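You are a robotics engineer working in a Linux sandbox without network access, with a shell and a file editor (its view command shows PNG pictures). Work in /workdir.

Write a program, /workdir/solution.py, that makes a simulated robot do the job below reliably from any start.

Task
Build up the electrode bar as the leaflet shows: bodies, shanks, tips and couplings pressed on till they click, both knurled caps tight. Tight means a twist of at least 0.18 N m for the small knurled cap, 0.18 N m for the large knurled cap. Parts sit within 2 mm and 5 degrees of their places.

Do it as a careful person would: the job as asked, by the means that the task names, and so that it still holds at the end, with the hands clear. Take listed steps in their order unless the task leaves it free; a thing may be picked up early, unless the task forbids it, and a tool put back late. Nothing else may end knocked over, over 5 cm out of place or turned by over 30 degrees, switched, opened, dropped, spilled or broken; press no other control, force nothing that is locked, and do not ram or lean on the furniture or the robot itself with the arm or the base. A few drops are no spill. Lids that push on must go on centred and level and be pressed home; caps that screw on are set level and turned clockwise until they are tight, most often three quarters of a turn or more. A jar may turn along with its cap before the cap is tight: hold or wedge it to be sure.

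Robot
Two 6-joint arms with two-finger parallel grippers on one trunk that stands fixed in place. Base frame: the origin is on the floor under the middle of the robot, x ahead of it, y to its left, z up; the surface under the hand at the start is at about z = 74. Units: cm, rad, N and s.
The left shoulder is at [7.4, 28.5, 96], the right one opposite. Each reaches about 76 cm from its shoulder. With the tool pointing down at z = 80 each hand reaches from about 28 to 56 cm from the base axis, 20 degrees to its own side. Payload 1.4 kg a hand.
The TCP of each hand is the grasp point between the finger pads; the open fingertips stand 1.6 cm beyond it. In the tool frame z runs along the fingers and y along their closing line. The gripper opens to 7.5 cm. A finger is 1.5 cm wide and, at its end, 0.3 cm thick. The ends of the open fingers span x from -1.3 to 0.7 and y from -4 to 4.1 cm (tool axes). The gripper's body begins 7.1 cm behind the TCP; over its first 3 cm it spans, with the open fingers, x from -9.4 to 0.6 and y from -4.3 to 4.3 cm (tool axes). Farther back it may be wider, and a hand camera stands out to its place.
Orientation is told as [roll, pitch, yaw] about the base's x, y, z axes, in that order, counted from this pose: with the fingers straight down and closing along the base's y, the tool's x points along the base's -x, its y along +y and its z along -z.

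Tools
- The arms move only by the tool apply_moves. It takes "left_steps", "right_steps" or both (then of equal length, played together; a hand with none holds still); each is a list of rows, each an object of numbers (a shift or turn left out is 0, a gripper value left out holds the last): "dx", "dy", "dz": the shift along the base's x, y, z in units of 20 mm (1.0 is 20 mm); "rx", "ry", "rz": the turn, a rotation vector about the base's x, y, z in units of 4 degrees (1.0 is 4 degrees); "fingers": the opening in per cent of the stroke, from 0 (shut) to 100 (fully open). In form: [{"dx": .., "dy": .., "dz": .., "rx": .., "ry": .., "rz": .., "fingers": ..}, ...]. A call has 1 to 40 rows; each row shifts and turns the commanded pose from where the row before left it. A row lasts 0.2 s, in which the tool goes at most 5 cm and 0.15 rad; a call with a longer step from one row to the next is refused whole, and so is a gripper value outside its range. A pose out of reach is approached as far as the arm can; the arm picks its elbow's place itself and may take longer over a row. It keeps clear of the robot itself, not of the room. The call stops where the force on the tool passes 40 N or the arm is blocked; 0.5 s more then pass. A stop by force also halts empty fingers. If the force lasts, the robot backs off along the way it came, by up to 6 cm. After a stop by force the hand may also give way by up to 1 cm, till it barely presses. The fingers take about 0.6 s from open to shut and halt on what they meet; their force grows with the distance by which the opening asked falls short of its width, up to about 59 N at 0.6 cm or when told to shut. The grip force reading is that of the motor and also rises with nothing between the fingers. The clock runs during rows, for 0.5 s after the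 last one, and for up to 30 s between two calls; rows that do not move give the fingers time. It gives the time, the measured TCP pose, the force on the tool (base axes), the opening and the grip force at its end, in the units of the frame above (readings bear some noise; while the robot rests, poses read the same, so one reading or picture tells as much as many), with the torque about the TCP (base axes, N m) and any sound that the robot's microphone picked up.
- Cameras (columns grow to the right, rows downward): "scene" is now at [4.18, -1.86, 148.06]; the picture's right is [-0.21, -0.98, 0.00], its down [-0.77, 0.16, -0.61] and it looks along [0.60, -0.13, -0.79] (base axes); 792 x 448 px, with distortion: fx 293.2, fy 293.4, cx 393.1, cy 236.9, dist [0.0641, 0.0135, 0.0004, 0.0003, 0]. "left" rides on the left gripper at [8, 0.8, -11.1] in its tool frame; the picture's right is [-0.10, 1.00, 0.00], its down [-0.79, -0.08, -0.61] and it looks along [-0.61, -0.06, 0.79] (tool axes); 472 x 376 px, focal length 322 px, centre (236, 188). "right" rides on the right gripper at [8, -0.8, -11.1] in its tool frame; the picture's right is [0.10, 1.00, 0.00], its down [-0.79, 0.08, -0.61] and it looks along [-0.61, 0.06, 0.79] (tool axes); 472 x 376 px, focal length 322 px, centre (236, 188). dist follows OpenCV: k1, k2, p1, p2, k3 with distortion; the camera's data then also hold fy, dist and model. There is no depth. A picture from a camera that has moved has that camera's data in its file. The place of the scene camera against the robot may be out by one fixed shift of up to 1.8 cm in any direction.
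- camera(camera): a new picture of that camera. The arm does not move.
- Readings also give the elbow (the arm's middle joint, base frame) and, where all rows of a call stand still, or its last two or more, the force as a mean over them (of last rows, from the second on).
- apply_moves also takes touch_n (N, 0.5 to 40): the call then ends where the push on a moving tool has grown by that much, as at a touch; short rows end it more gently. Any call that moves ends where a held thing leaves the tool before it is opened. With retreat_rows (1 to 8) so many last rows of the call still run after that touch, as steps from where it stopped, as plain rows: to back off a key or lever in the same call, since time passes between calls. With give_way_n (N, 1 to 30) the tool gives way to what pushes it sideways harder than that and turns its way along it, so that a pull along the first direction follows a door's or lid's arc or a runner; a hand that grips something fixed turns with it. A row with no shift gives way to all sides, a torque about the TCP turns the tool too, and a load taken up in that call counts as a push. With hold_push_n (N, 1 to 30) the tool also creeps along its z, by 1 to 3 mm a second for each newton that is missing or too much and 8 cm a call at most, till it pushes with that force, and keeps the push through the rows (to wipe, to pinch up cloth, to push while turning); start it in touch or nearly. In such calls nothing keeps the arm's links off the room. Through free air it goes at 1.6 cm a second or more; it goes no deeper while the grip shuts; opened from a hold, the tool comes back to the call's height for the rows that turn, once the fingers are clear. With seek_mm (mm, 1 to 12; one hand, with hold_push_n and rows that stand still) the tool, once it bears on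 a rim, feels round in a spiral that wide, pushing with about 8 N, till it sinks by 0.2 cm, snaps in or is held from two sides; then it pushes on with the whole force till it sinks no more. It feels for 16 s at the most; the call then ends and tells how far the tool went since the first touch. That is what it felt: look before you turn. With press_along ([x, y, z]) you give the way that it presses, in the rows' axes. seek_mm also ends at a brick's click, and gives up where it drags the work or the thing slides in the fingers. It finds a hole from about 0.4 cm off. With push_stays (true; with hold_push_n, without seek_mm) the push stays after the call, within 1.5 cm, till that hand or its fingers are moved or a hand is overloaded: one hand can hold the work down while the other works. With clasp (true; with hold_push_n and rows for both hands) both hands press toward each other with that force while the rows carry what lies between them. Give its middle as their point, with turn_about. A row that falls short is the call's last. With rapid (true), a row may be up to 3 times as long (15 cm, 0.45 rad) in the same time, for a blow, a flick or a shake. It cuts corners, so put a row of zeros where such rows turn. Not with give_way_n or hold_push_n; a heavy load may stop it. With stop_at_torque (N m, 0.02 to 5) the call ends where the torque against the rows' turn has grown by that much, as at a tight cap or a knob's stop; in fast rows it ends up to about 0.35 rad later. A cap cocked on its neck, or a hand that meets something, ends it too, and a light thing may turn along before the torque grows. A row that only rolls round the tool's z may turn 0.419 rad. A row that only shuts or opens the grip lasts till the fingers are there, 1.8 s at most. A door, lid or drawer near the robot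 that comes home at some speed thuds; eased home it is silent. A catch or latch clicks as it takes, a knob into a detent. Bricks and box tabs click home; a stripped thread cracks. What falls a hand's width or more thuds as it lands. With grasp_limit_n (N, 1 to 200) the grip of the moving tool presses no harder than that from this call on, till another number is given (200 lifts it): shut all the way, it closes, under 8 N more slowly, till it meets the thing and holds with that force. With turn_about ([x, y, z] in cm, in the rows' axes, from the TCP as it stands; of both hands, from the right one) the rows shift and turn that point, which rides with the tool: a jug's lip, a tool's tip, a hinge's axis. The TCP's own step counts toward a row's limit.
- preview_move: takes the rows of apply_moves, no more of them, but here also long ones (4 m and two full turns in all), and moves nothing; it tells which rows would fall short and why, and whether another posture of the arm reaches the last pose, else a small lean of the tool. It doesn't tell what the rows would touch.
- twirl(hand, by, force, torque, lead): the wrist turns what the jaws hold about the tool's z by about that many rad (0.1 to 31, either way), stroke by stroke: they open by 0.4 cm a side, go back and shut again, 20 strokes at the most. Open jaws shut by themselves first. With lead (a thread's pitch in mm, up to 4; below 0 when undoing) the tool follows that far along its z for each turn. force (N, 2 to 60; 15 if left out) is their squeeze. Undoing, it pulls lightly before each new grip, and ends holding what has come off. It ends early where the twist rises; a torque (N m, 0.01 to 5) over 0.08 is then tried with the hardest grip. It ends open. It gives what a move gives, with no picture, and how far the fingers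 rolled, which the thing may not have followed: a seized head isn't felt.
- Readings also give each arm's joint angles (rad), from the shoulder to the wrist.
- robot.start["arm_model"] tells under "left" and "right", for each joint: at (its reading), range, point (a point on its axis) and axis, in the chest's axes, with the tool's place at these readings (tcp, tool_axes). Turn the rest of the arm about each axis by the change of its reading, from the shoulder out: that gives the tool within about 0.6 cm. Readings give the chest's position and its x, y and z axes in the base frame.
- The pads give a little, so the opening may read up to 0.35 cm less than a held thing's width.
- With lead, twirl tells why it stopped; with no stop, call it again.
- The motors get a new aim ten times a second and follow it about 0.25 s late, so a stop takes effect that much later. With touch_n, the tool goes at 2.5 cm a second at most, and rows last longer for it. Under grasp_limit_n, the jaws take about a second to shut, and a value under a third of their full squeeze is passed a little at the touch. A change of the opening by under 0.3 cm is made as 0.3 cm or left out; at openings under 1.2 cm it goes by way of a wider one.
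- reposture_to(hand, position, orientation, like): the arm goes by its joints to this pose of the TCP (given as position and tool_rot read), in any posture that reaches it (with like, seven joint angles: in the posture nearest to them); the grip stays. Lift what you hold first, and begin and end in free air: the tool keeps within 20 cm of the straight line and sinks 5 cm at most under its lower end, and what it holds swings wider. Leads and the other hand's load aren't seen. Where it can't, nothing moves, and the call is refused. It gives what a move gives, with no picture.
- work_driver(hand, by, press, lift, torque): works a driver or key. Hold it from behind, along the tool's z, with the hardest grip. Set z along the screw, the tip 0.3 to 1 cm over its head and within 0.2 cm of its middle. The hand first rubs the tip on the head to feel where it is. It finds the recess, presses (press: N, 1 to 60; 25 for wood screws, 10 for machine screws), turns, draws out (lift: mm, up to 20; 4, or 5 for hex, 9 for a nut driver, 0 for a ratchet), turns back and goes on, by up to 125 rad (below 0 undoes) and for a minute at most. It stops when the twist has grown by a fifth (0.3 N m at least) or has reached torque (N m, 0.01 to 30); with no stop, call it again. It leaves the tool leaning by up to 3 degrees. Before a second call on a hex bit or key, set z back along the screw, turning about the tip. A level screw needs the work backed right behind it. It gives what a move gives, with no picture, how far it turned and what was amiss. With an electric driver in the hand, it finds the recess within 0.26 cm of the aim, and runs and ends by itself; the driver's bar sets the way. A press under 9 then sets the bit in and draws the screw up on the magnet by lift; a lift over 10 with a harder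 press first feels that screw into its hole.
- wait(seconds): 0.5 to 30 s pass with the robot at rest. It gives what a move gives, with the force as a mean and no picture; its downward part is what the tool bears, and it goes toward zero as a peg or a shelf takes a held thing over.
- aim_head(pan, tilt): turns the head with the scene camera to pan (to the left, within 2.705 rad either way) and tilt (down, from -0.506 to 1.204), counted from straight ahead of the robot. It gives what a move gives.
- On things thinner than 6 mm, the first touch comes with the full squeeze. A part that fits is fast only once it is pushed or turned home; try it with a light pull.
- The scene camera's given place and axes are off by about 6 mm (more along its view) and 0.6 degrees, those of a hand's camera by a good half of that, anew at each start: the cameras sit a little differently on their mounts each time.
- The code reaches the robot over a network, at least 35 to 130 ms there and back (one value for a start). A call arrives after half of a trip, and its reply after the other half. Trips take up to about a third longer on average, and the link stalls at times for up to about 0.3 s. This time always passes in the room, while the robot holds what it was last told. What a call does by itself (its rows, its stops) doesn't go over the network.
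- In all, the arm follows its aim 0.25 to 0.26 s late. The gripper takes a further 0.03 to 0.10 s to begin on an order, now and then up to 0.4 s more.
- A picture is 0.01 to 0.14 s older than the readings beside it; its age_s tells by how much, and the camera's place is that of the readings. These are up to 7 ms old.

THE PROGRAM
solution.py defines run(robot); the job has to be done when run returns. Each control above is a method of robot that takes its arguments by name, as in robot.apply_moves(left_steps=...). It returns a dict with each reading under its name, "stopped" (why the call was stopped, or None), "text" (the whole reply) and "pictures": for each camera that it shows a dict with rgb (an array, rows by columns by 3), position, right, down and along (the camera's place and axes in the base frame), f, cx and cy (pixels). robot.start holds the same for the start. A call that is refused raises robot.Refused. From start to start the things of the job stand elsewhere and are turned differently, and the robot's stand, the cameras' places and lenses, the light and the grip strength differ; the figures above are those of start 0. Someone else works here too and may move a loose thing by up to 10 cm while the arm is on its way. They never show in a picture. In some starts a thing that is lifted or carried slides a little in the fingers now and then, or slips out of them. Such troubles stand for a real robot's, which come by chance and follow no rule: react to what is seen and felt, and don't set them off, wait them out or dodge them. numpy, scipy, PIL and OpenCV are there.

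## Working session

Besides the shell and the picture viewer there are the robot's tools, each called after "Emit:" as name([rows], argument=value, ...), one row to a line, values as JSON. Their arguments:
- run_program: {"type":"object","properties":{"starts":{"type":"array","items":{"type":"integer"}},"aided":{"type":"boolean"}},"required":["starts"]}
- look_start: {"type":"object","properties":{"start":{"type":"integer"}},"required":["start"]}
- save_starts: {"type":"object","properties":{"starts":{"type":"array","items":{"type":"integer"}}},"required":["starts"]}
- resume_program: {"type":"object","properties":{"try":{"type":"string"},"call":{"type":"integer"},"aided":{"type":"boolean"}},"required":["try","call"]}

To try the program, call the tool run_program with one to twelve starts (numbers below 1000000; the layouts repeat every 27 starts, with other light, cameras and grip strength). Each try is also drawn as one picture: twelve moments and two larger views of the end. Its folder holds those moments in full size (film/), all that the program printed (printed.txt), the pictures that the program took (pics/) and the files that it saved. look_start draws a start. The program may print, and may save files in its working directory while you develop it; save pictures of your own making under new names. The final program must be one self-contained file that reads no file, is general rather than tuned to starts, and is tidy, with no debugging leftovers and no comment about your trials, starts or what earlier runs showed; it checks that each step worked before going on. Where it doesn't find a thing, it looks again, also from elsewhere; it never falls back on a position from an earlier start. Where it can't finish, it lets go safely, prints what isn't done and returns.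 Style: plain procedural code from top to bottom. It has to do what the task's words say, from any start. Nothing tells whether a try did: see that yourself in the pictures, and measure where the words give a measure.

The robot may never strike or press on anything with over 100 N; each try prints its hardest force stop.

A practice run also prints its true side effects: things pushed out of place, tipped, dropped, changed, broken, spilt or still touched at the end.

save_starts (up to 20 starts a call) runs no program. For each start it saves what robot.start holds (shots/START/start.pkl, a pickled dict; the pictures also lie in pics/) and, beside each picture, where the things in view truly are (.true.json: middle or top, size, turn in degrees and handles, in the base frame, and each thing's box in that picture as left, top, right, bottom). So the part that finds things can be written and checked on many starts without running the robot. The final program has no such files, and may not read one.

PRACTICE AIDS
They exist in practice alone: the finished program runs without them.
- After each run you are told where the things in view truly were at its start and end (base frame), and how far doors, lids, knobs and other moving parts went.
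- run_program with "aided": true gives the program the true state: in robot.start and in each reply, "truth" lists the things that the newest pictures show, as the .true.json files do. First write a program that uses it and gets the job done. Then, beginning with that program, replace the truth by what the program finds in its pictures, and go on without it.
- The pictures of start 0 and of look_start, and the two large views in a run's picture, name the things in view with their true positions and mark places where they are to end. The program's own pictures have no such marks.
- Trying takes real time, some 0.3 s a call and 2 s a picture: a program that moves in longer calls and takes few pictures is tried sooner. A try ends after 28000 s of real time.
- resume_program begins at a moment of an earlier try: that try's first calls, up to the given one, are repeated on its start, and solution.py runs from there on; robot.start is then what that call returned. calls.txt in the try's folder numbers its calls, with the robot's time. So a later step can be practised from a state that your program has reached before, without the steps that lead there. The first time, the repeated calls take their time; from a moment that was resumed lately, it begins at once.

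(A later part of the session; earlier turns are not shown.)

```bash
cd /workdir && tail -40 runs/044_start44/out.txt | cut -c1-260; echo ------; tail -70 runs/045_start44/out.txt | cut -c1-220
```

```text
  resync l (0.36 0.37 -0.59 -0.12 -0.58 0.96) (0.32 0.37 -0.57 -0.06 -0.64 0.92) bend 91 126
  resync l (-0.47 -2.00 6.07 -2.91 -1.15 -1.16) (-0.42 -1.93 4.59 -2.52 -1.07 -1.05) bend 34 131
ENDED Trouble('the small body is nowhere to be seen')
real 107 cpu 5
------
== small cap t 0
  over (0.77 0.74 0.79 0.49 0.55 0.46 0.49 0.49) 1.00 (0.00 -0.03 0.03) T[0.07 0.19 -0.02 t0/0] #425
  turning right 20.0 2.0 2.022862815993114 119.99999999999999
  over (0.56 0.73 0.53 0.57 0.48 0.43 0.49 0.35) 1.00 (-0.05 -0.02 0.02) T[0.07 0.19 -0.02 t0/0] #428
  #431 shut 2.54 err (-0.10 -0.05 -0.34) 0.3deg gap 2.48
  stroke 117 117 (-4.90 -6.00 2.60) -0.16
  stroke 117 234 (-4.50 -5.10 1.90) -0.39
  stroke 117 351 (-1.80 -2.20 2.30) -0.45
  stroke 117 468 (5.50 4.50 4.30) -0.30
  stroke 117 585 (-1.60 -2.50 0.40) -0.17
  stroke 117 702 (-2.50 -3.50 3.20) -0.04
  stroke 117 819 (-3.80 -3.90 2.60) -0.31
  stroke 117 936 (7.70 6.90 4.30) -0.20
  stroke 117 1053 (-3.50 -3.30 2.40) -0.32
   !! #511 t=803.6 apply_moves {'stop_at_torque': 0.3} ['stopped in row 10 (right hand): the torque grew by the amount asked; the commanded pose is now the measured one']
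    twist 0.16 (-2.60 -3.20 2.80)
    twist 0.32 (2.40 0.50 4.10)
    twist 0.36 (1.10 -0.30 4.20)
    twist 0.46 (2.80 0.40 4.20)
  stroke 52 1104 (2.80 0.40 4.20) -0.19
  left T[0.07 0.19 -0.02 t0/0]
  TROUBLE the small cap doesn't get tight 574
  plan 0.3 r s20 l2.0 c0.2 yaw20 -> r s20 l2.0 c0.1 yaw20 
  resync r (0.18 -1.34 2.11 -1.73 0.37 0.42) (0.19 -1.40 2.24 -1.85 0.39 0.41) bend 49 576
  #583 shut 2.54 err (0.03 -0.05 0.05) 0.1deg gap 2.48
  held 0.96 (-0.07 0.01 -0.10) 0.5deg T[0.08 0.35 0.03 t0/1] #585 
  plan 0.2 r sinf l0.0 c1.3 yaw40 -> r sinf l0.0 c0.2 yaw10 
  seat (-0.06 0.01 -0.04) (-0.16 0.01)
  held 0.96 (-0.01 0.00 0.02) 0.5deg T[0.10 0.19 -0.03 t0/1] #588 
  peck 3.9 (-0.06 0.01) from (-0.03 0.08 4.47) to (0.09 0.08 3.10) F (0.10 0.50 -0.10)
  peck 1.6 (-0.06 0.01) from (0.04 0.03 2.19) to (0.06 0.05 0.84) F (0.40 -0.50 -0.10)
  in (0.08 0.03 -0.02) F (0.90 -0.20 2.20)
  left T[0.07 0.19 -0.02 t0/0]
  over (0.72 0.80 0.55 0.54 0.55 0.50 0.45 0.47) 1.00 (0.01 -0.02 0.07) T[0.07 0.19 -0.02 t0/0] #599
  turning left 20.0 2.0 2.2453311293205673 90.0
  resync l (0.02 -0.77 1.01 -0.44 -0.71 0.54) (0.02 -0.77 1.01 -0.44 -0.71 0.54) bend 38 603
  over (0.72 0.77 0.49 0.46 0.39 0.38 0.35 0.39) 1.00 (0.01 0.01 0.06) T[0.07 0.19 -0.02 t0/0] #606
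  #610 shut 2.54 err (-0.09 -0.05 -0.05) 0.4deg gap 2.51
  stroke 88 88 (-4.60 2.50 1.70) -0.04
  stroke 88 177 (7.40 -4.10 2.80) 0.04
  stroke 88 265 (10.6 -6.10 5.90) -0.04
  stroke 88 354 (10.7 -6.10 4.80) 0.05
  stroke 88 442 (-6.20 2.80 2.90) -0.30
  stroke 88 530 (7.60 -4.90 4.10) -0.18
  stroke 88 618 (7.30 -5.00 4.90) -0.15
  stroke 88 707 (-3.80 2.20 3.50) -0.09
  stroke 88 795 (1.50 -0.80 2.50) -0.33
  stroke 88 883 (-11.6 5.30 2.80) -0.16
  stroke 88 971 (-9.00 3.50 0.90) -0.38
  stroke 88 1059 (0.40 0.60 5.50) 0.01
   !! #699 t=1187.2 apply_moves {'stop_at_torque': 0.3} ['stopped in row 9 (left hand): the torque grew by the amount asked; the commanded pose is now the measured one']
    twist 0.19 (2.10 -2.10 5.10)
    twist 0.32 (-1.30 0.40 3.50)
    twist 0.34 (0.90 -1.50 4.40)
    twist 0.41 (0.00 -1.30 3.70)
    twist 0.43 (-0.70 -1.20 3.50)
  stroke 46 1105 (-0.70 -1.20 3.50) -0.12
  left T[0.07 0.19 0.38 t0/0]
real 847 cpu 5
```

```bash
cd /workdir && cat src/p7_act.py
```

```text
# ---------------------------------------------------------------------------------------------- handling

def raised(station, height):
    return station[0] + height * UP, station[1]


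def track(thing):
    """Sets a held part's pose from its hand's."""
    thing['pos'], thing['rot'] = compose(pose(holder_of(thing)), *thing['grasp'])
    return thing


def tool_for(thing, grasp, near):
    """The tool pose that holds the part by this grasp, turned round its axis as little as can be from a given one."""
    axis = (near[1] @ grasp[1])[:, 2]
    tilt = np.cross(axis, thing['rot'][:, 2])
    rot = turn(unit(tilt) * angle_between(axis, thing['rot'][:, 2])) @ near[1]
    return thing['pos'] - rot @ grasp[0], rot


def between_fingers(tool, thing):
    """The part's pose in the tool frame, once the fingers have centred it. Taken askew, it is likely to stay so."""
    pos, rot = relative(tool, thing['pos'], thing['rot'])
    if askew((pos, rot)):
        return pos, rot
    return pos * [1, 0, 1], about(1, np.arctan2(rot[0, 2], rot[2, 2]))


def slipped_out(thing):
    return ARM[holder_of(thing)]['gap'] < 2 * thing['drums'][:, 2].min() - 0.35


def measure_held(thing, view, least=0.0):
    """Finds how a part sits in the fingers, from the picture of the hand that holds it. A shift under the least is none."""
    if slipped_out(thing):
        raise Trouble(f"the {thing['name']} has slipped out")
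    tool = view['tools'][view['name']]
    track(thing)
    mask = clutter(view, thing)[0]
    if thing['colour'] != 'ceramic':
        mask &= ~arm_mask(view, 4) | grown(mask & ~arm_mask(view, 4), 6)
    both = np.kron(np.eye(2), tool[1])
    prior = both @ spread(0.25, 0.08, 0.25, 0.01, 0.05, 0.01) @ both.T

    def fitted(start):
        guesses = [start, refine(start, view, prior, (0.4, 0.25, 0.15), mask)]
        return max((sharpen(guess, view, prior, start, 0 * mask) for guess in guesses), key=lambda guess: guess['fit'])

    found = fitted(thing)
    usual = found['fit']  #D
    if found['fit'] < 0.72 and thing['colour'] == 'copper':
        pads = tool[0] + 0.7 * tool[1][:, 2]
        for angle, slip in product((0, 0.25, -0.25, 0.5, -0.5, 0.75, -0.75), (0, 0.6, -0.6)):
            swing = turn(angle * tool[1][:, 1])
            other = fitted(dict(thing, pos=pads + swing @ (thing['pos'] + slip * thing['rot'][:, 2] - pads), rot=swing @ thing['rot']))
            if other['fit'] > max(found['fit'] + 0.16, 0.72):
                found = dict(other, fit=other['fit'] - 0.16)
    print('  held %.2f' % usual, fmt(change_of(thing, found)[:3] @ tool[1]), '%.1fdeg' % np.degrees(change_of(thing, found)[3:] @ tool[1][:, 1]), off_truth(found), snap(view, found), 'ANEW %.2f' % found['fit'] if found['fit'] != usual else '')  #D
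    if found['fit'] > 0.5 and np.linalg.norm(found['pos'] - thing['pos']) >= least:
        thing['grasp'] = relative(tool, found['pos'], found['rot'])
        if angle_between(found['rot'][:, 2], thing['rot'][:, 2]) > 0.2:
            raise Trouble(f"the {thing['name']} has swung round in the fingers")


def ahead_of_fingers(thing, view):
    """A loose part as the picture of a hand just over it shows it. The hand may be higher or lower than it is thought to be."""
    prior, options = resting_prior(thing, 0.2, 0.3), []
    for lift in (0.0, -0.5, 0.5):
        guess = dict(thing, pos=thing['pos'] + lift * UP)
        rough = refine(guess, view, prior)
        found = dict(sharpen(rough, view, prior, guess, arm_mask(view)), rough=rough['fit'])
        options.append(dict(found, merit=found['rough'] + found['fit'] - 0.35 * np.sum(change_of(thing, found)[:3] ** 2 * [1, 1, 2])))
    return max(options, key=lambda option: option['merit'])


def over_seat(thing, view, bar):
    """The part as it best fits a picture at each height at which it may stand over its seat. Till it is pressed, it may lean."""
    seat, mask, prior = seat_of(thing['name'], bar), arm_mask(view), spread(0.08, 0.08, 0.08, 0.02, 0.02, 0.1)
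    leans = [np.eye(3)] + [turn(0.085 * about(2, yaw)[0]) for yaw in ALL_ROUND[::4] if thing['name'].endswith(('body', 'shank'))]
    best = []
    for lift in np.arange(-0.3, seat['entries'][0] + 0.3, 0.3):
        sunk = max(seat['sunk'] - lift, 0.0) * (seat['sunk'] > 0)
        guesses = [dict(seat, pos=seat['pos'] + lift * UP, rot=lean @ seat['rot'], sunk=sunk, lift=lift) for lean in leans]
        found = [refine(guess, view, prior, (0.25, 0.15, 0.15), mask) if thing['colour'] == 'yellow'
                 else sharpen(guess, view, prior, guess, mask) for guess in guesses]
        best.append(max(found, key=lambda guess: guess['fit'] - 40 * (1 - guess['rot'][2, 2])))
    print('  over', fmt([guess['fit'] for guess in best[:8]]), '%.2f' % best[1]['seen'], fmt(change_of(seat, best[1])[:3]), off_truth(thing), snap(view, best[1]))  #D
    return best, np.array([guess['fit'] * (guess['seen'] > 0.3) for guess in best])


def take(thing, hold):
    """Shuts a hand on a part, after a last look at it from between the fingers."""
    hand, arm = hold['hand'], ARM[hold['hand']]
    park(OTHER[hand])
    map_bench()
    travel(hand, *backed(*hold['tool'], BACK_OFF), hold['gap'])
    reach(hand, *backed(*hold['tool'], BACK_OFF), 0.3)
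    view = photograph(hand)
    if thing['state'] == 'loose':
        found = ahead_of_fingers(thing, view)
        print('  take %.2f %.2f' % (found['rough'], found['fit']), fmt(change_of(thing, found)[:3]), off_truth(found), snap(view, found))  #D
        hidden = behind_blocks(skin_of(thing), view['pos']).mean() > 0.5
        found, there = (thing, True) if hidden else (found, found['rough'] > 0.4 and found['merit'] > 1.0)
    else:
        bar = local_bar(view)
        found = dict(thing)
        found['pos'], found['rot'] = compose(bar, *relative(WORLD['bar'], thing['pos'], thing['rot']))
        there = thing['state'] != 'set' or over_seat(thing, view, bar)[1][:5].max() > 0.5
    if not there:
        thing['examined'] = False
        raise Trouble(f"the {thing['name']} isn't between the fingers")
    tool = tool_for(found, hold['grasp']['pose'], hold['tool'])
    rough, width = np.isnan(hold['grasp']['slant']), hold['grasp']['width']
    on_bench = rough and hand_room(*hold['tool'], width)[1] < 0.15
    reach(hand, *backed(*tool, 1.5), 0.2, step=1.0)
    reach(hand, *raised(tool, 0.4 * on_bench), 0.16, step=0.4, height=0.7)
    if on_bench:
        show(hand, 'over', tool)  #D
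        must(bear_down(hand, tool, 2.0))
        show(hand, 'down', tool)  #D
    grasp = between_fingers(pose(hand), found)
    must(stay(hand, 1, 0.0, grasp_limit_n=20 if askew(grasp) else 200))
    show(hand, 'shut %.2f' % width, tool)  #D
    if not (2 * thing['drums'][:, 2].min() if rough else width) - 0.3 < arm['gap'] < width + 0.3 + rough:
        thing.update(examined=False, upset=True, state='lost' if arm['gap'] < 0.3 else thing['state'])
        back_away(hand, max(hold['gap'], arm['gap'] + 0.9))
        raise Trouble(f"the fingers didn't close on the {thing['name']}")
    thing['grasp'] = grasp
    arm.update(held=thing['name'], bearing=grasp[0] + grasp[1] @ thing['middle'])


def loosen(hand, gap, push=0.0):
    """Eases off to a light push and opens the fingers."""
    arm = ARM[hand]
    arm.update(weight=-push, trim=np.zeros(6))
    eased = command_for(hand, arm['q'])
    play(hand, straight(arm['command'], eased, 1.0) + [eased])
    stay(hand, 1, gap)
    arm['weight'] = 0.0


def back_away(hand, gap, push=0.0):
    """Lets go and draws the fingers back."""
    ARM[hand]['held'] = None
    loosen(hand, gap, push)
    move(hand, *backed(*pose(hand), BACK_OFF), step=1.0)


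def pick(thing, hold):
    hand = hold['hand']
    take(thing, hold)
    height = lift_of(thing)
    thing.update(state='held', sunk=0.0)
    ARM[hand]['weight'] = weight_of(thing)
    must(move(hand, *raised(pose(hand), height), step=0.8, pause=2))
    measure_held(thing, photograph(hand))


def slide(thing, hold):
    """Pushes a lying part along the bench with the shut fingers."""
    hand, (pos, rot) = hold['hand'], hold['tool']
    park(OTHER[hand])
    map_bench()
    travel(hand, *backed(pos, rot, BACK_OFF), 0.0)
    reach(hand, pos, rot, 0.2, step=0.5, height=1.0)
    show(hand, 'behind', (pos, rot))  #D
    thing.update(pos=thing['pos'] + hold['shift'] - 1.5 * unit(hold['shift']), examined=False)
    must(move(hand, pos + hold['shift'], rot, step=0.3, pause=2))
    show(hand, 'slid', (pos + hold['shift'], rot))  #D
    must(move(hand, *backed(pos + hold['shift'] - unit(hold['shift']), rot, 1.0), step=0.5))
    must(move(hand, *backed(*pose(hand), BACK_OFF), step=1.0))


def set_down(thing, hold, place):
    """Puts a held part on the bench, to be taken anew."""
    hand = hold['hand']
    travel(hand, *raised(hold['tool'], 2))
    reach(hand, *raised(hold['tool'], 2), 0.3)
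    measure_held(thing, photograph(hand))
    tool = tool_for(place, thing['grasp'], hold['tool'])
    reach(hand, *raised(tool, 0.7), 0.2, step=0.8)
    must(move(hand, *raised(tool, -0.5), step=0.3, pause=1))
    show(hand, 'down', tool)  #D
    middle = middle_of(track(thing))
    thing.update(placed(thing, np.r_[middle[:2], middle_of(place)[2]], place['rot']), state='loose', examined=False)
    thing['upset'] |= askew(thing['grasp']) or stands(thing)
    back_away(hand, hold['gap'])


def local_bar(view):
    """The bar's pose as a hand's picture shows it. Near this posture it cancels what the arm's model misses."""
    mask = arm_mask(view, 4)
    for thing in THINGS.values():
        if thing['state'] != 'lost' and thing['name'] != 'leaflet':
            mask |= grown(paint(np.zeros_like(mask), view, pieces_of(track(thing) if holder_of(thing) else thing)), 4)
    camera = sight_bar(view, mask)
    if camera is None:
        print('  no sighting')  #D
        return WORLD['bar']
    calibrate()
    place_view(view)
    pos, rot = compose((view['pos'], view['rot']), *inverted(camera['pos'], camera['rot']))
    lengthwise = (pos - WORLD['bar'][0]) @ rot[:, 1]
    trust = 1 / (1 + (camera['doubt'] / 0.4) ** 2 + (lengthwise / 0.4) ** 4)
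    return pos - (1 - trust) * lengthwise * rot[:, 1], rot


CAP_PITCH, CAP_TURNS, TIGHT = 0.15, 2.4, 0.3
OFFSETS = np.stack(np.meshgrid(*[np.linspace(-0.8, 0.8, 41)] * 2, [0.0]), -1)[:, :, 0]


def bear_down(hand, station, force, farthest=np.inf):
    """Pushes straight down with about this force, at a pose in which the held part is stopped. The command may go so far beyond it."""
    arm = ARM[hand]
    weight, arm['weight'] = arm['weight'], -force
    path = straight(arm['command'], command_for(hand, readings_for(hand, *station)), 0.7)
    arm['weight'] = weight
    path = path[:1] + [command for command in path[1:] if np.linalg.norm(command[0] - station[0]) < farthest]
    return play(hand, path + path[-1:] * 4)


def snug(thing):
    return thing['name'].endswith(('tip', 'coupling'))


def peck(thing, hold, seat, entry):
    """Lowers a held part from just over a rim. Gives where it lands and how high over its seat. A snug one needs a push to start."""
    hand = hold['hand']
    tool = tool_for(seat, thing['grasp'], hold['tool'])
    reach(hand, *raised(tool, entry + 0.55), 0.09, thing['grasp'][0], 0.3)
    before = track(thing)['pos'] - seat['pos']  #D
    must(move(hand, *raised(tool, max(entry - 1.0, -0.3)), step=0.2, pause=1))
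    landing = track(thing)['pos']
    for force in (6, 11) if snug(thing) else ():
        must(bear_down(hand, pose(hand), force, 8.5))
    print('  peck', entry, fmt((seat['pos'] - seat_of(thing['name'])['pos'])[:2]), 'from', fmt(before), 'to', fmt(track(thing)['pos'] - seat['pos']), 'F', fmt(ARM[hand]['force']))  #D
    return landing, track(thing)['pos'][2] - seat['pos'][2]


def draw_up(thing, seat, entry):
    """Lifts a held part straight off a rim, and looks whether it has shifted in the fingers."""
    hand = holder_of(thing)
    ARM[hand]['trim'] = np.zeros(6)
    must(move(hand, *raised(pose(hand), max(entry + 0.6 - (track(thing)['pos'] - seat['pos'])[2], 0.4)), step=0.4, pause=1))
    measure_held(thing, photograph(hand), 0.13)


def feel_for(thing, hold, seat, entry):
    """Tries a held part on a rim till it goes in, each time where the opening is now most likely. Gives the seat as found."""
    ahead = unit(np.cross(hold['tool'][1][:, 1], UP))
    limit = entry - 0.45
    if snug(thing):
        limit = peck(thing, hold, dict(seat, pos=seat['pos'] + 0.6 * np.cross(UP, ahead)), entry)[1] - 0.28
        draw_up(thing, seat, entry)
    belief = (1 + ((OFFSETS ** 2).sum(-1) - 0.4 * (OFFSETS @ ahead) ** 2) / 0.25 ** 2) ** -2.5
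    for _ in range(30):
        likely = np.unravel_index(cv2.GaussianBlur(belief, (0, 0), 2.5).argmax(), belief.shape)
        aim = dict(seat, pos=seat['pos'] + OFFSETS[likely])
        landing, height = peck(thing, hold, aim, entry)
        if height < limit or clicks_owed() < 0:
            return aim
        for miss, share in ((landing, 0.8), (aim['pos'], 0.4)):
            belief *= 1 - share * np.exp(-((seat['pos'] + OFFSETS - miss)[..., :2] ** 2).sum(-1) / 0.16 ** 2)
        draw_up(thing, seat, entry)
    draw_up(thing, seat, seat['entries'][0] + 0.7)
    raise Trouble(f"the {thing['name']} doesn't go in")


def insert(thing, hold):
    """Lowers a held part into or onto its place. It is let go there unless it can be pressed home in this hold."""
    hand = hold['hand']
    _, _, entries, fastening = STEPS[thing['name']]
    travel(hand, *raised(hold['tool'], entries[0] + 1.3))
    reach(hand, *raised(hold['tool'], entries[0] + 1.3), 0.3)
    view = photograph(hand)
    seat = seat_of(thing['name'], local_bar(view))
    print('  seat', fmt(seat['pos'] - seat_of(thing['name'])['pos']), fmt(np.degrees(seat['rot'][:2, 2])))  #D
    measure_held(thing, view)
    for entry in entries:
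        seat = feel_for(thing, hold, seat, entry)
    if not snug(thing) and 'tube' not in thing['name']:
        must(move(hand, *raised(tool_for(seat, thing['grasp'], hold['tool']), -0.5), step=0.4, pause=1))
    print('  in', fmt(track(thing)['pos'] - seat['pos']), 'F', fmt(ARM[hand]['force']))  #D
    thing.update(seat_of(thing['name']), state='set')
    if fastening != 'press' or lever(*pose(hand)) > 8:
        back_away(hand, hold['gap'])
        photograph(hand)  #D
        print('  left', off_truth(thing))  #D


def check(thing):
    """Looks whether a part that was let go is right down in its place. If it stands higher, it is to be taken again."""
    hand, views, fits = WORLD['aim'][0], [], []
    map_bench()
    for _ in range(4):
        views.append(look(hand, np.vstack(pieces_of(thing))[::7] + 0.5 * UP, 17, views) if views else photograph(hand))
        found, fit = over_seat(thing, views[-1], local_bar(views[-1]))
        fits.append(fit)
        lifts = np.array([guess['lift'] for guess in found]) - 0.3 * snug(thing)
        lead = np.sum(fits, 0)[lifts < 0.4].max() - np.sum(fits, 0)[lifts > 0.8].max()
        if np.max(fits, 0)[lifts < 0.4].max() > 0.72 and lead > 0.08:
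            return
    if np.max(fits) < 0.68:
        thing.update(state='lost', upset=True)
    elif lead < -0.3:
        thing.update(found[np.sum(fits, 0).argmax()], state='stuck')
    if thing['state'] != 'set':
        raise Trouble(f"the {thing['name']} isn't down in its place")


def clicks_owed():
    return sum(THINGS[name]['state'] == 'mounted' and step[3] == 'press' for name, step in STEPS.items()) - WORLD['clicks']


def push_home(thing):
    """Pushes a part straight down, harder and harder, till no click is missing."""
    if not holder_of(thing):
        take(thing, pressing_hold(thing))
    hand = holder_of(thing)
    station = pose(hand)
    r0 = ARM[hand]['read'][0]; print('  lever %.1f reach %.1f' % (lever(*station), np.linalg.norm(station[0][:2] - [6, 30 * SIDE[hand]])))  #D
    for force in (10, 15, 19, 23, 27, 30, 33, 36):
        if clicks_owed() < 0:
            break
        reply = bear_down(hand, station, force)
        print('  press', force, fmt(ARM[hand]['force']), fmt(reply[hand + '_moment']), 'moved', fmt(ARM[hand]['read'][0] - r0))  #D
        if reply['stopped'] or np.linalg.norm(ARM[hand]['force']) > 35:
            break
    ARM[hand]['q'] = readings_for(hand, *station)
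    back_away(hand, 2 * grip_drum(thing)[2] + 1.2, 2.0)
    photograph(hand)  #D
    print('  left', off_truth(thing))  #D


def press(thing):
    """Presses a part on till it clicks, and others again if one has popped loose. At a second failure it is taken off."""
    if holder_of(thing) or clicks_owed() >= 0:
        push_home(thing)
    tops = {step[0]: THINGS[name] for name, step in STEPS.items() if THINGS[name]['state'] == 'mounted' and step[3]}
    tops.pop(STEPS[thing['name']][0], None)
    for top in sorted(tops.values(), key=lambda top: np.linalg.norm(top['pos'] - thing['pos'])):
        if WORLD['popped'] and clicks_owed() >= 0 and thing['presses']:
            push_home(top)
    if clicks_owed() >= 0:
        thing['presses'] += 1
        if thing['presses'] % 2 == 0:
            thing['state'] = 'stuck'
        raise Trouble(f"the {thing['name']} didn't click")
    WORLD['popped'] = False


def advance(thing):
    """Does the next thing that a part needs."""
    if thing['state'] == 'lost':
        find_again(thing)
    elif thing['state'] == 'set':
        for step in {'press': [press], 'screw': [check, screw], None: [check]}[STEPS[thing['name']][3]]:
            step(thing)
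        thing['state'] = 'mounted'
    elif thing['state'] == 'loose' and not thing['examined']:
        examine(thing)
    else:
        leg = plan(thing, seat_of(thing['name']), holder_of(thing))
        print('  plan', described(leg))  #D
        if np.isinf(leg['cost']):
            raise Trouble(f"there is no way to bring the {thing['name']} to its place")
        if 'shift' in leg['pick']:
            slide(thing, leg['pick'])
        elif thing['state'] != 'held':
            pick(thing, leg['pick'])
        elif leg['place'] is None:
            insert(thing, leg['drop'])
        else:
            set_down(thing, leg['drop'], leg['place'])


def recover(thing):
    """After a step that failed: finds out whether a held part is still there, and gets the hand clear."""
    hand = holder_of(thing)
    if hand and slipped_out(thing):
        track(thing).update(state='lost', upset=True)
        ARM[hand].update(held=None, weight=0.0)
    elif hand and thing['state'] == 'held':
        move(hand, *raised(pose(hand), 1.5), step=0.8, pause=2)
        measure_held(thing, photograph(hand))
    for hand, arm in ARM.items():
        if arm['held'] and THINGS[arm['held']]['state'] != 'held':
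            back_away(hand, arm['gap'] + 1.2)
    if thing['state'] == 'set' and STEPS[thing['name']][3] == 'press':
        check(thing)


def mount(thing):
    """Sees a part through to its place. What goes wrong is tried again in another way, but not for ever."""
    step, troubles = advance, []
    for _ in range(70):
        try:
            if thing['state'] == 'set': save(thing['name'] + ' set')  #D
            step(thing)
            step = advance
        except Trouble as trouble:
            print('  TROUBLE', trouble, WORLD['robot'].n)  #D
            WORLD['failed'].append(WORLD['aim'])
            step, troubles = recover, troubles + [trouble]
        if thing['state'] == 'mounted':
            return
        if len(troubles) > 8:
            raise troubles[-1]
    raise Trouble(f"the {thing['name']} doesn't get to its place")


def screw(thing):
    """Turns a cap clockwise, stroke by stroke. Where the twist rises, it goes on by small steps till the cap is tight.

    A cap that binds too soon sits cocked. It is undone, to be set on anew.
    """
    hold, stroke = turning_hold(thing)
    print('  turning', hold['hand'], np.degrees(hold['grasp']['slant']), hold['grasp']['level'], hold['cost'], np.degrees(stroke))  #D
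    take(thing, hold)
    hand, arm = hold['hand'], ARM[hold['hand']]
    pos, rot = pose(hand)
    axis = pos + rot @ arm['bearing']
    angles = np.arange(0, stroke, 0.05)
    twist = 0.0
    for _ in range(int(5 * 2 * np.pi / stroke)):
        arc = [(axis + spin @ (pos - axis), spin @ rot) for spin in about(2, -angles)]
        arm['weight'] = -4.0
        commands = [command_for(hand, readings_for(hand, *station)) for station in arc]
        play(hand, commands[:1])
        if play(hand, commands[::2] + commands[-1:], stop_at_torque=TIGHT)['stopped']:
            done = int(-turn_vector(pose(hand)[1] @ rot.T)[2] / 0.05)
            for command in commands[done + 1:done + 11]:
                twist = max(twist, play(hand, [command] * 3)[hand + '_moment'][2])
                print('    twist', twist, fmt(arm['force']))  #D
                if twist > 1.4 * TIGHT:
                    break
        turned = -turn_vector(pose(hand)[1] @ rot.T)[2]
        thing['turned'] += turned
        print('  stroke %.0f %.0f' % (np.degrees(turned), np.degrees(thing['turned'])), fmt(arm['force']), '%.2f' % (pose(hand)[0] - pos)[2])  #D
        if twist > 1.15 * TIGHT:
            break
        loosen(hand, hold['gap'])
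        follow(hand, arc[int(turned / 0.05)::-3])
        pos = pos - CAP_PITCH * turned / (2 * np.pi) * UP
        reach(hand, pos, rot, 0.15)
        must(stay(hand, 1, 0.0))
    if twist > TIGHT and thing['turned'] < CAP_TURNS * 2 * np.pi:
        for _ in range(int(thing['turned'] / stroke) + 2):
            loosen(hand, hold['gap'])
            must(follow(hand, arc[::2], pause=1))
            must(stay(hand, 1, 0.0))
            must(follow(hand, arc[::-2]))
            arc = [raised(station, CAP_PITCH * stroke / (2 * np.pi)) for station in arc]
        thing.update(state='stuck', turned=0.0)
    back_away(hand, hold['gap'])
    photograph(hand)  #D
    print('  left', off_truth(thing))  #D
    if twist < TIGHT or thing['state'] == 'stuck':
        raise Trouble(f"the {thing['name']} doesn't get tight")


# ---------------------------------------------------------------------------------------------- the job

def clear_away(hand):
    """Puts what a hand still holds on the bench, and takes the hand out of the way."""
    thing = THINGS.get(ARM[hand]['held'])
    map_bench()
    if thing and thing['state'] == 'held' and not slipped_out(thing):
        places, costs = free_places(thing)
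        table = holds(hand, places, [present_grasp(thing)], 2)
        costs = costs + table['cost'][:, 0].min(1)
        if np.isfinite(costs.min()):
            set_down(thing, hold_in(table, costs.argmin(), 0), places[costs.argmin()])
        else:
            move(hand, *raised(pose(hand), TABLE - skin_of(track(thing))[:, 2].min()), step=0.4, touch_n=5)
    if ARM[hand]['held']:
        back_away(hand, ARM[hand]['gap'] + 1.2)
    park(hand)


def run(robot):
    wake(robot)
    try:
        survey()
        report(); save('survey')  #D
        for name in STEPS:
            print('==', name, 't', robot.t)  #D
            mount(THINGS[name])
            save(name)  #D
    except (Trouble, robot.Refused) as trouble:
        print('Stopped:', trouble)
    for hand in ARM if 'heights' in WORLD else ():
        try:
            clear_away(hand)
        except (Trouble, robot.Refused) as trouble:
            print(f"The {hand} hand isn't parked:", trouble)
    undone = [name for name in STEPS if THINGS[name]['state'] != 'mounted']
    print('Not done: ' + ', '.join(undone) if undone else 'The electrode bar is built.')
    final()  #D
```

```bash
cd /workdir && cat runs/044_start44/out.txt | cut -c1-200 | head -40; echo -----; head -60 runs/037_start44/out.txt | cut -c1-200; cat src/p6_look.py
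```

```text
  resync l (0.36 0.37 -0.59 -0.12 -0.58 0.96) (0.32 0.37 -0.57 -0.06 -0.64 0.92) bend 91 126
  resync l (-0.47 -2.00 6.07 -2.91 -1.15 -1.16) (-0.42 -1.93 4.59 -2.52 -1.07 -1.05) bend 34 131
ENDED Trouble('the small body is nowhere to be seen')
real 107 cpu 5
-----
  resync l (0.20 -0.87 2.22 -0.87 -0.03 0.18) (0.17 -1.15 2.77 -1.15 -0.04 0.16) bend 25 41
  resync l (-0.05 0.68 -3.36 0.69 -0.36 -0.14) (-0.09 0.70 -2.79 0.72 -0.43 -0.15) bend 85 46
left 4 (-0.30 0.90 -0.34 -6.11 -0.74 0.70) (0.16 -0.66) (8.61 1.07 -11.5)
right 4 (-0.25 0.84 0.21 1.49 0.74 -2.60) (0.12 -0.43) (8.29 -0.56 -11.2)
bar (48.1 -0.81 74.0) (0.00 0.00 -0.29) lost ['small body', 'short shank']
== small body t 114.6
  examine (36.1 -5.81 75.3) fit 0.85 seen 0.89 lead 0.46 T[-0.01 0.29 -0.02 t90/90] #116
  plan 5.0 l s-90 l2.3 c0.0 yaw-140 -> l s-90 l2.3 c0.0 yaw-90 (36.0 3.00 75.3)
  resync l (0.72 0.80 -0.32 -0.03 1.28 0.84) (0.67 0.83 -0.37 -0.01 1.29 0.78) bend 47 120
  take 0.83 0.89 (-0.26 -0.26 -0.29) T[-0.28 0.02 -0.32 t90/90] #123
  #128 shut 2.56 err (-0.03 0.10 -0.02) 0.2deg gap 2.51
  held 0.79 (0.13 -0.02 -0.26) 0.1deg T[-0.18 0.13 -0.20 t90/90] #130
  plan 5.4 l sinf l0.0 c0.0 yaw-139 -> l sinf l0.0 c0.4 yaw-90 (36.0 3.00 75.3)
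  held 0.87 (0.09 0.01 -0.12) 1.0deg T[-0.03 0.22 -0.10 t89/89] #133
  #137 down err (-0.04 0.11 -0.05) 0.3deg gap 2.51
  examine (36.5 3.06 75.3) fit 0.69 seen 1.00 lead 0.26 T[-0.11 0.26 -0.02 t90/89] #144
  plan 2.7 l s-40 l3.3 c1.5 yaw-89 -> l s-40 l3.3 c1.3 yaw80 
  resync l (0.23 -0.40 0.69 -1.81 -0.23 0.85) (0.23 -0.40 0.69 -1.81 -0.23 0.85) bend 108 147
  take 0.93 0.85 (-0.02 -0.13 -0.09) T[-0.12 0.13 -0.11 t90/89] #150
  #154 shut 2.56 err (0.11 0.02 0.05) 0.1deg gap 2.51
  held 0.80 (-0.05 -0.01 0.03) 1.0deg T[-0.17 0.06 -0.11 t89/89] #156
  plan 0.4 l sinf l0.0 c0.7 yaw-89 -> l sinf l0.0 c0.4 yaw80 
  resync l (-0.16 -1.43 2.59 -2.10 -0.08 0.89) (-0.16 -1.43 2.59 -2.10 -0.08 0.89) bend 50 158
  seat (0.00 0.03 0.02) (-0.11 0.19)
  held 1.00 (-0.13 -0.02 0.17) 0.8deg T[0.11 0.10 -0.41 t1/2] #161
  peck 1.6 (0.00 0.03) from (0.14 0.02 2.32) to (-0.03 -0.03 0.69) F (-9.60 1.70 1.50)
  in (-0.01 -0.10 -0.17) F (-2.60 1.60 -0.40)
  left T[0.07 0.19 -0.14 t0/0]
  over (0.69 0.91 0.85 0.74 0.61 0.42 0.32 0.45) 1.00 (-0.06 -0.00 0.04) T[0.07 0.19 -0.14 t0/0] #178
  #186 shut 2.56 err (-0.09 -0.08 -0.26) 0.4deg gap 2.51
  lever 4.4 reach 53.1
  press 10 (1.80 1.70 10.4) (-0.06 0.08 0.00) moved (-0.09 0.09 -0.28)
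   !! #188 t=295.2 apply_moves {} ['heard: snap']
  press 15 (-3.60 -3.60 12.6) (0.24 -0.29 -0.06) moved (-0.15 0.02 -0.56)
  left T[0.07 0.19 -0.04 t0/0]
== large body t 299.8
  examine (40.0 -34.5 75.7) fit 0.86 seen 1.00 lead 0.56 T[-0.22 0.15 -0.03 t90/90] #196
  plan 3.4 r s-40 l2.8 c1.2 yaw-80 -> r s-40 l2.8 c2.1 yaw150 
  take 0.99 0.76 (-0.02 -0.23 -0.02) T[-0.23 -0.08 -0.04 t91/90] #200
  #203 shut 3.34 err (-0.05 0.02 -0.11) 0.2deg gap 3.32
  held 0.80 (-0.14 -0.01 -0.17) 0.5deg T[-0.20 0.01 0.04 t91/90] #205
  plan 2.0 r sinf l0.0 c1.5 yaw-79 -> r sinf l0.0 c2.0 yaw150 
  seat (-0.03 -0.04 0.01) (0.40 -0.09)
  held 0.90 (-0.07 0.02 0.12) -0.8deg T[-0.02 0.10 -0.14 t1/0] #208
  peck 1.6 (-0.03 -0.04) from (-0.05 -0.00 2.04) to (-0.07 -0.07 0.46) F (-0.30 0.20 -0.40)
  in (-0.05 -0.11 -0.07) F (-1.80 -1.70 1.60)
  left T[0.04 0.19 -0.14 t0/0]
  over (0.50 0.65 0.82 0.90 0.32 0.39 0.30 0.42) 1.00 (0.02 0.02 0.05) T[0.04 0.19 -0.14 t0/0] #218
  #221 shut 3.34 err (0.00 -0.03 -0.06) 0.3deg gap 3.29
  lever 0.2 reach 49.1
  press 10 (-2.60 -1.20 9.40) (-0.05 -0.02 0.01) moved (-0.06 0.04 -0.25)
  press 15 (-0.60 -0.40 13.2) (-0.08 -0.01 -0.02) moved (-0.07 0.01 -0.38)
   !! #224 t=357.0 apply_moves {} ['heard: snap']
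  press 19 (-0.20 -0.30 17.2) (-0.14 -0.12 0.02) moved (-0.08 0.00 -0.54)
  left T[0.04 0.19 -0.04 t0/0]
== small bush t 361.7
  resync l (0.20 -0.42 1.46 -1.78 0.87 0.30) (0.16 -0.38 1.58 -1.87 0.95 0.27) bend 66 232
  examine (56.3 3.86 75.4) fit 1.00 seen 1.00 lead 1.00 T[0.09 0.16 0.01 t0/0] #235
  plan 2.6 r s40 l2.5 c1.1 yaw65 -> r s40 l2.5 c1.5 yaw-0 
  take 0.86 0.92 (-0.02 0.30 -0.19) T[0.07 0.46 -0.18 t0/0] #240


# ---------------------------------------------------------------------------------------------- looking round

def wake(robot):
    WORLD.update(robot=robot, lens={}, clicks=0, popped=False, failed=[], sweeps=0)
    for name, shape in SHAPES.items():
        THINGS[name] = dict(shape, name=name, state='lost', pos=np.zeros(3), rot=np.eye(3), sunk=0.0,
                            upset=False, examined=False, misses=[], presses=0, turned=0.0)
    for hand in SIDE:
        ARM[hand] = dict(offset=np.zeros(6), base=(np.zeros(3), np.eye(3)), mount=nominal_mount(hand), sightings=[], calibrated=False,
                         slack=np.zeros(6), trim=np.zeros(6), held=None, weight=0.0, bearing=np.zeros(3))
    note(robot.start)
    for hand, arm in ARM.items():
        arm['command'] = arm['read']
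        view = make_view(hand, robot.start['pictures'][hand])
        WORLD['lens'][hand] = dict(f=view['f'], centre=view['centre'], dist=None, size=view['image'].shape[:2])
        fit_mount(hand, [view])


def look(hand, points, distance, earlier=(), gap=0.0):
    """Takes a picture of these points with an empty hand."""
    park(OTHER[hand])
    for _ in range(4):
        station = viewpoint(hand, points, distance, earlier, gap)
        try:
            travel(hand, *station, gap)
        except Trouble:
            WORLD['failed'].append(WORLD['aim'])
            continue
        stay(hand, 1)
        return photograph(hand)
    raise Trouble(f"the {hand} hand can't get to a place to look from")


def patch(middle, half):
    """Points on the bench round a place."""
    steps = np.linspace(-half, half, 5)
    return np.array([(middle[0] + x, middle[1] + y, TABLE + 1.5) for x in steps for y in steps])


def nearer_hand(point):
    return 'left' if point[1] > 0 else 'right'


def find_furniture(scene):
    """Finds the leaflet and the holders in a picture from the head."""
    place_view(scene)
    for name in FURNITURE:
        THINGS[name]['state'] = 'lost'
    for name in FURNITURE:
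        search([name], [scene])
    map_bench()


def calibrate_hand(hand):
    """Looks at the bar from several sides to learn where the hand truly is. Gives the pictures."""
    arm, views = ARM[hand], []
    line = np.stack(np.meshgrid((-3, 3), np.linspace(-16, 16, 9), [BAR_TOP]), -1).reshape(-1, 3)
    for distance, gap in ((33, 7.5), (28, 1.4), (26, 3.5), (26, 1.4), (30, 1.4), (34, 1.4), (24, 2.5), (32, 2.5), (28, 2.5)):
        near = line[line[:, 1] * SIDE[hand] > (-20 if distance > 29 else -5)]
        views.append(look(hand, carried(*WORLD['bar'], near), distance, views, gap))
        fit_mount(hand, views)
        place_view(views[-1])
        sight_bar(views[-1], arm_mask(views[-1], 6))
        calibrate()
        arm['calibrated'] = len(arm['sightings']) > 3
        if arm['calibrated']:
            return views
    raise Trouble(f"the {hand} hand can't be calibrated")


def shows(view, points):
    """Which of these points a picture shows well."""
    near = np.linalg.norm(points - view['pos'], axis=1) < 48
    return near & unmasked(framed(arm_mask(view, 10)), project(view, points)) & in_sight(points, view['pos'])


def sweep(hand, views):
    """Adds pictures till each free spot of the bench on this hand's side is in two of them."""
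    x, y = np.meshgrid(np.arange(29, 77, 2.5), WORLD['bar'][0][1] + np.arange(-47.5, 46, 2.5))
    spots = np.stack([x, y, np.full(x.shape, TABLE + 1.2)], -1).reshape(-1, 3)
    spots = spots[(spots[:, 1] * SIDE[hand] > 0) & in_reach(spots, 72)]
    spots = spots[WORLD['heights'][(*heights_at(spots), 2)] < TABLE + 1]
    near = np.linalg.norm(spots[:, None] - spots, axis=2) < 13
    shown = [shows(view, spots) for view in views]
    need = 2.0 - sum(shown, np.zeros(len(spots)))
    for _ in range(12):
        wanted = near @ np.maximum(need, 0) ** 2
        if wanted.max() < 7:
            return
        chosen = near[wanted.argmax()] & (need > 0)
        earlier = [view for view, seen in zip(views, shown) if seen[chosen].mean() > 0.5]
        views.append(look(hand, spots[chosen], (30, 25, 35)[WORLD['sweeps'] % 3], earlier))
        shown.append(shows(views[-1], spots))
        need -= np.maximum(shown[-1], 0.4 * chosen)


def review(view):
    """Loose things are lost where a picture shows the bare bench in their place, and nothing of their colour near it."""
    bare = evidence(view, 'bench') > 0
    for thing in THINGS.values():
        distance = np.linalg.norm(middle_of(thing) - view['pos'])
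        if thing['state'] == 'loose' and thing['name'] != 'leaflet' and distance < 36 and in_picture(view, middle_of(thing), -2):
            area = paint(np.zeros(bare.shape, np.uint8), view, pieces_of(thing))
            left = (evidence(view, thing['colour']) > 0)[grown(area, int(view['f'] / distance)) > 0].sum()
            if bare[area > 0].mean() > 0.6 and left < 0.25 * area.sum():
                print('  review lost', thing['name'], off_truth(thing), snap(view, thing))  #D
                thing['state'] = 'lost'


def look_round():
    """Turns the head till it sees the bar. Gives that picture."""
    for pan in (-0.1, -0.5, 0.3):
        note(WORLD['robot'].aim_head(pan=pan, tilt=0.98))
        scene = photograph('scene')
        if find_bar(scene):
            return scene
    raise Trouble('the bar is nowhere to be seen')


def survey():
    """Calibrates both hands and finds everything on the bench."""
    for hand in ('right', 'left'):
        must(play(hand, jointwise(hand, ARM[hand]['q'], readings_for(hand, *parking(hand)))))
    scene, views = look_round(), []
    find_furniture(scene)
    for hand in ARM:
        views += calibrate_hand(hand)
        for view in views:
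            place_view(view)
        find_furniture(scene)
        sweep(hand, views)
    for name in FURNITURE:
        THINGS[name].update(settle(THINGS[name], views + [scene]))
    search(list(STEPS), views)
    found = [middle_of(thing)[:2] for thing in THINGS.values() if thing['state'] == 'loose' and thing['name'] != 'leaflet']
    WORLD['floor'] = ConvexHull(np.vstack(found + [bar_pieces()[1][:, :2]])).equations
    map_bench()


def lost_things():
    return [name for name, thing in THINGS.items() if thing['state'] == 'lost' and name != 'leaflet']


def find_again(thing):
    """Looks for a lost thing where it was last, then round that place, then all over the bench."""
    last = middle_of(THINGS['black holder'] if 'tube' in thing['name'] and not thing['pos'].any() else thing)
    views = []
    map_bench()
    for half, distance in ((6, 22), (12, 32), (12, 28)) if last[0] > 20 else ():
        views.append(look(nearer_hand(last), patch(last, half), distance, views))
        review(views[-1])
        thing['upset'] |= len(views) == 3
        search(lost_things(), views)
        if thing['state'] != 'lost':
            return
    for hand in ARM:
        park(hand)
    find_furniture(photograph('scene'))
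    WORLD['sweeps'] += 1
    for hand in (nearer_hand(last), OTHER[nearer_hand(last)]):
        sweep(hand, views)
        thing['upset'] |= WORLD['sweeps'] > 1
        search(lost_things(), views)
        if thing['state'] != 'lost':
            return
    raise Trouble(f"the {thing['name']} is nowhere to be seen")


def examine(thing):
    """Takes close looks at a loose part, till it is plain how it lies. If it isn't there, it is lost."""
    views = []
    for _ in range(3):
        map_bench()
        points = np.vstack(pieces_of(thing))[::7]
        views.append(look(nearer_hand(points[0]), points + 0.3 * UP, 19, views))
        review(views[-1])
        found = settle(thing, views)
        print('  examine', fmt(middle_of(found)), 'fit %.2f seen %.2f lead %.2f' % (found['fit'], found['seen'], found['lead']), off_truth(found), snap(views[-1], found))  #D
        plain = found['fit'] > 0.5 and found['seen'] > 0.4
        if plain:
            thing.update(found, state='loose', examined=True)
        sure = found['lead'] > 0.1 and (len(views) > 1 or thing['sunk'] or not near_blocks(points))
        if sure if plain else found['seen'] > 0.4:
            break
    if not plain:
        thing.update(state='lost', misses=thing['misses'] + [middle_of(thing)])
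    search(lost_things(), views)
```

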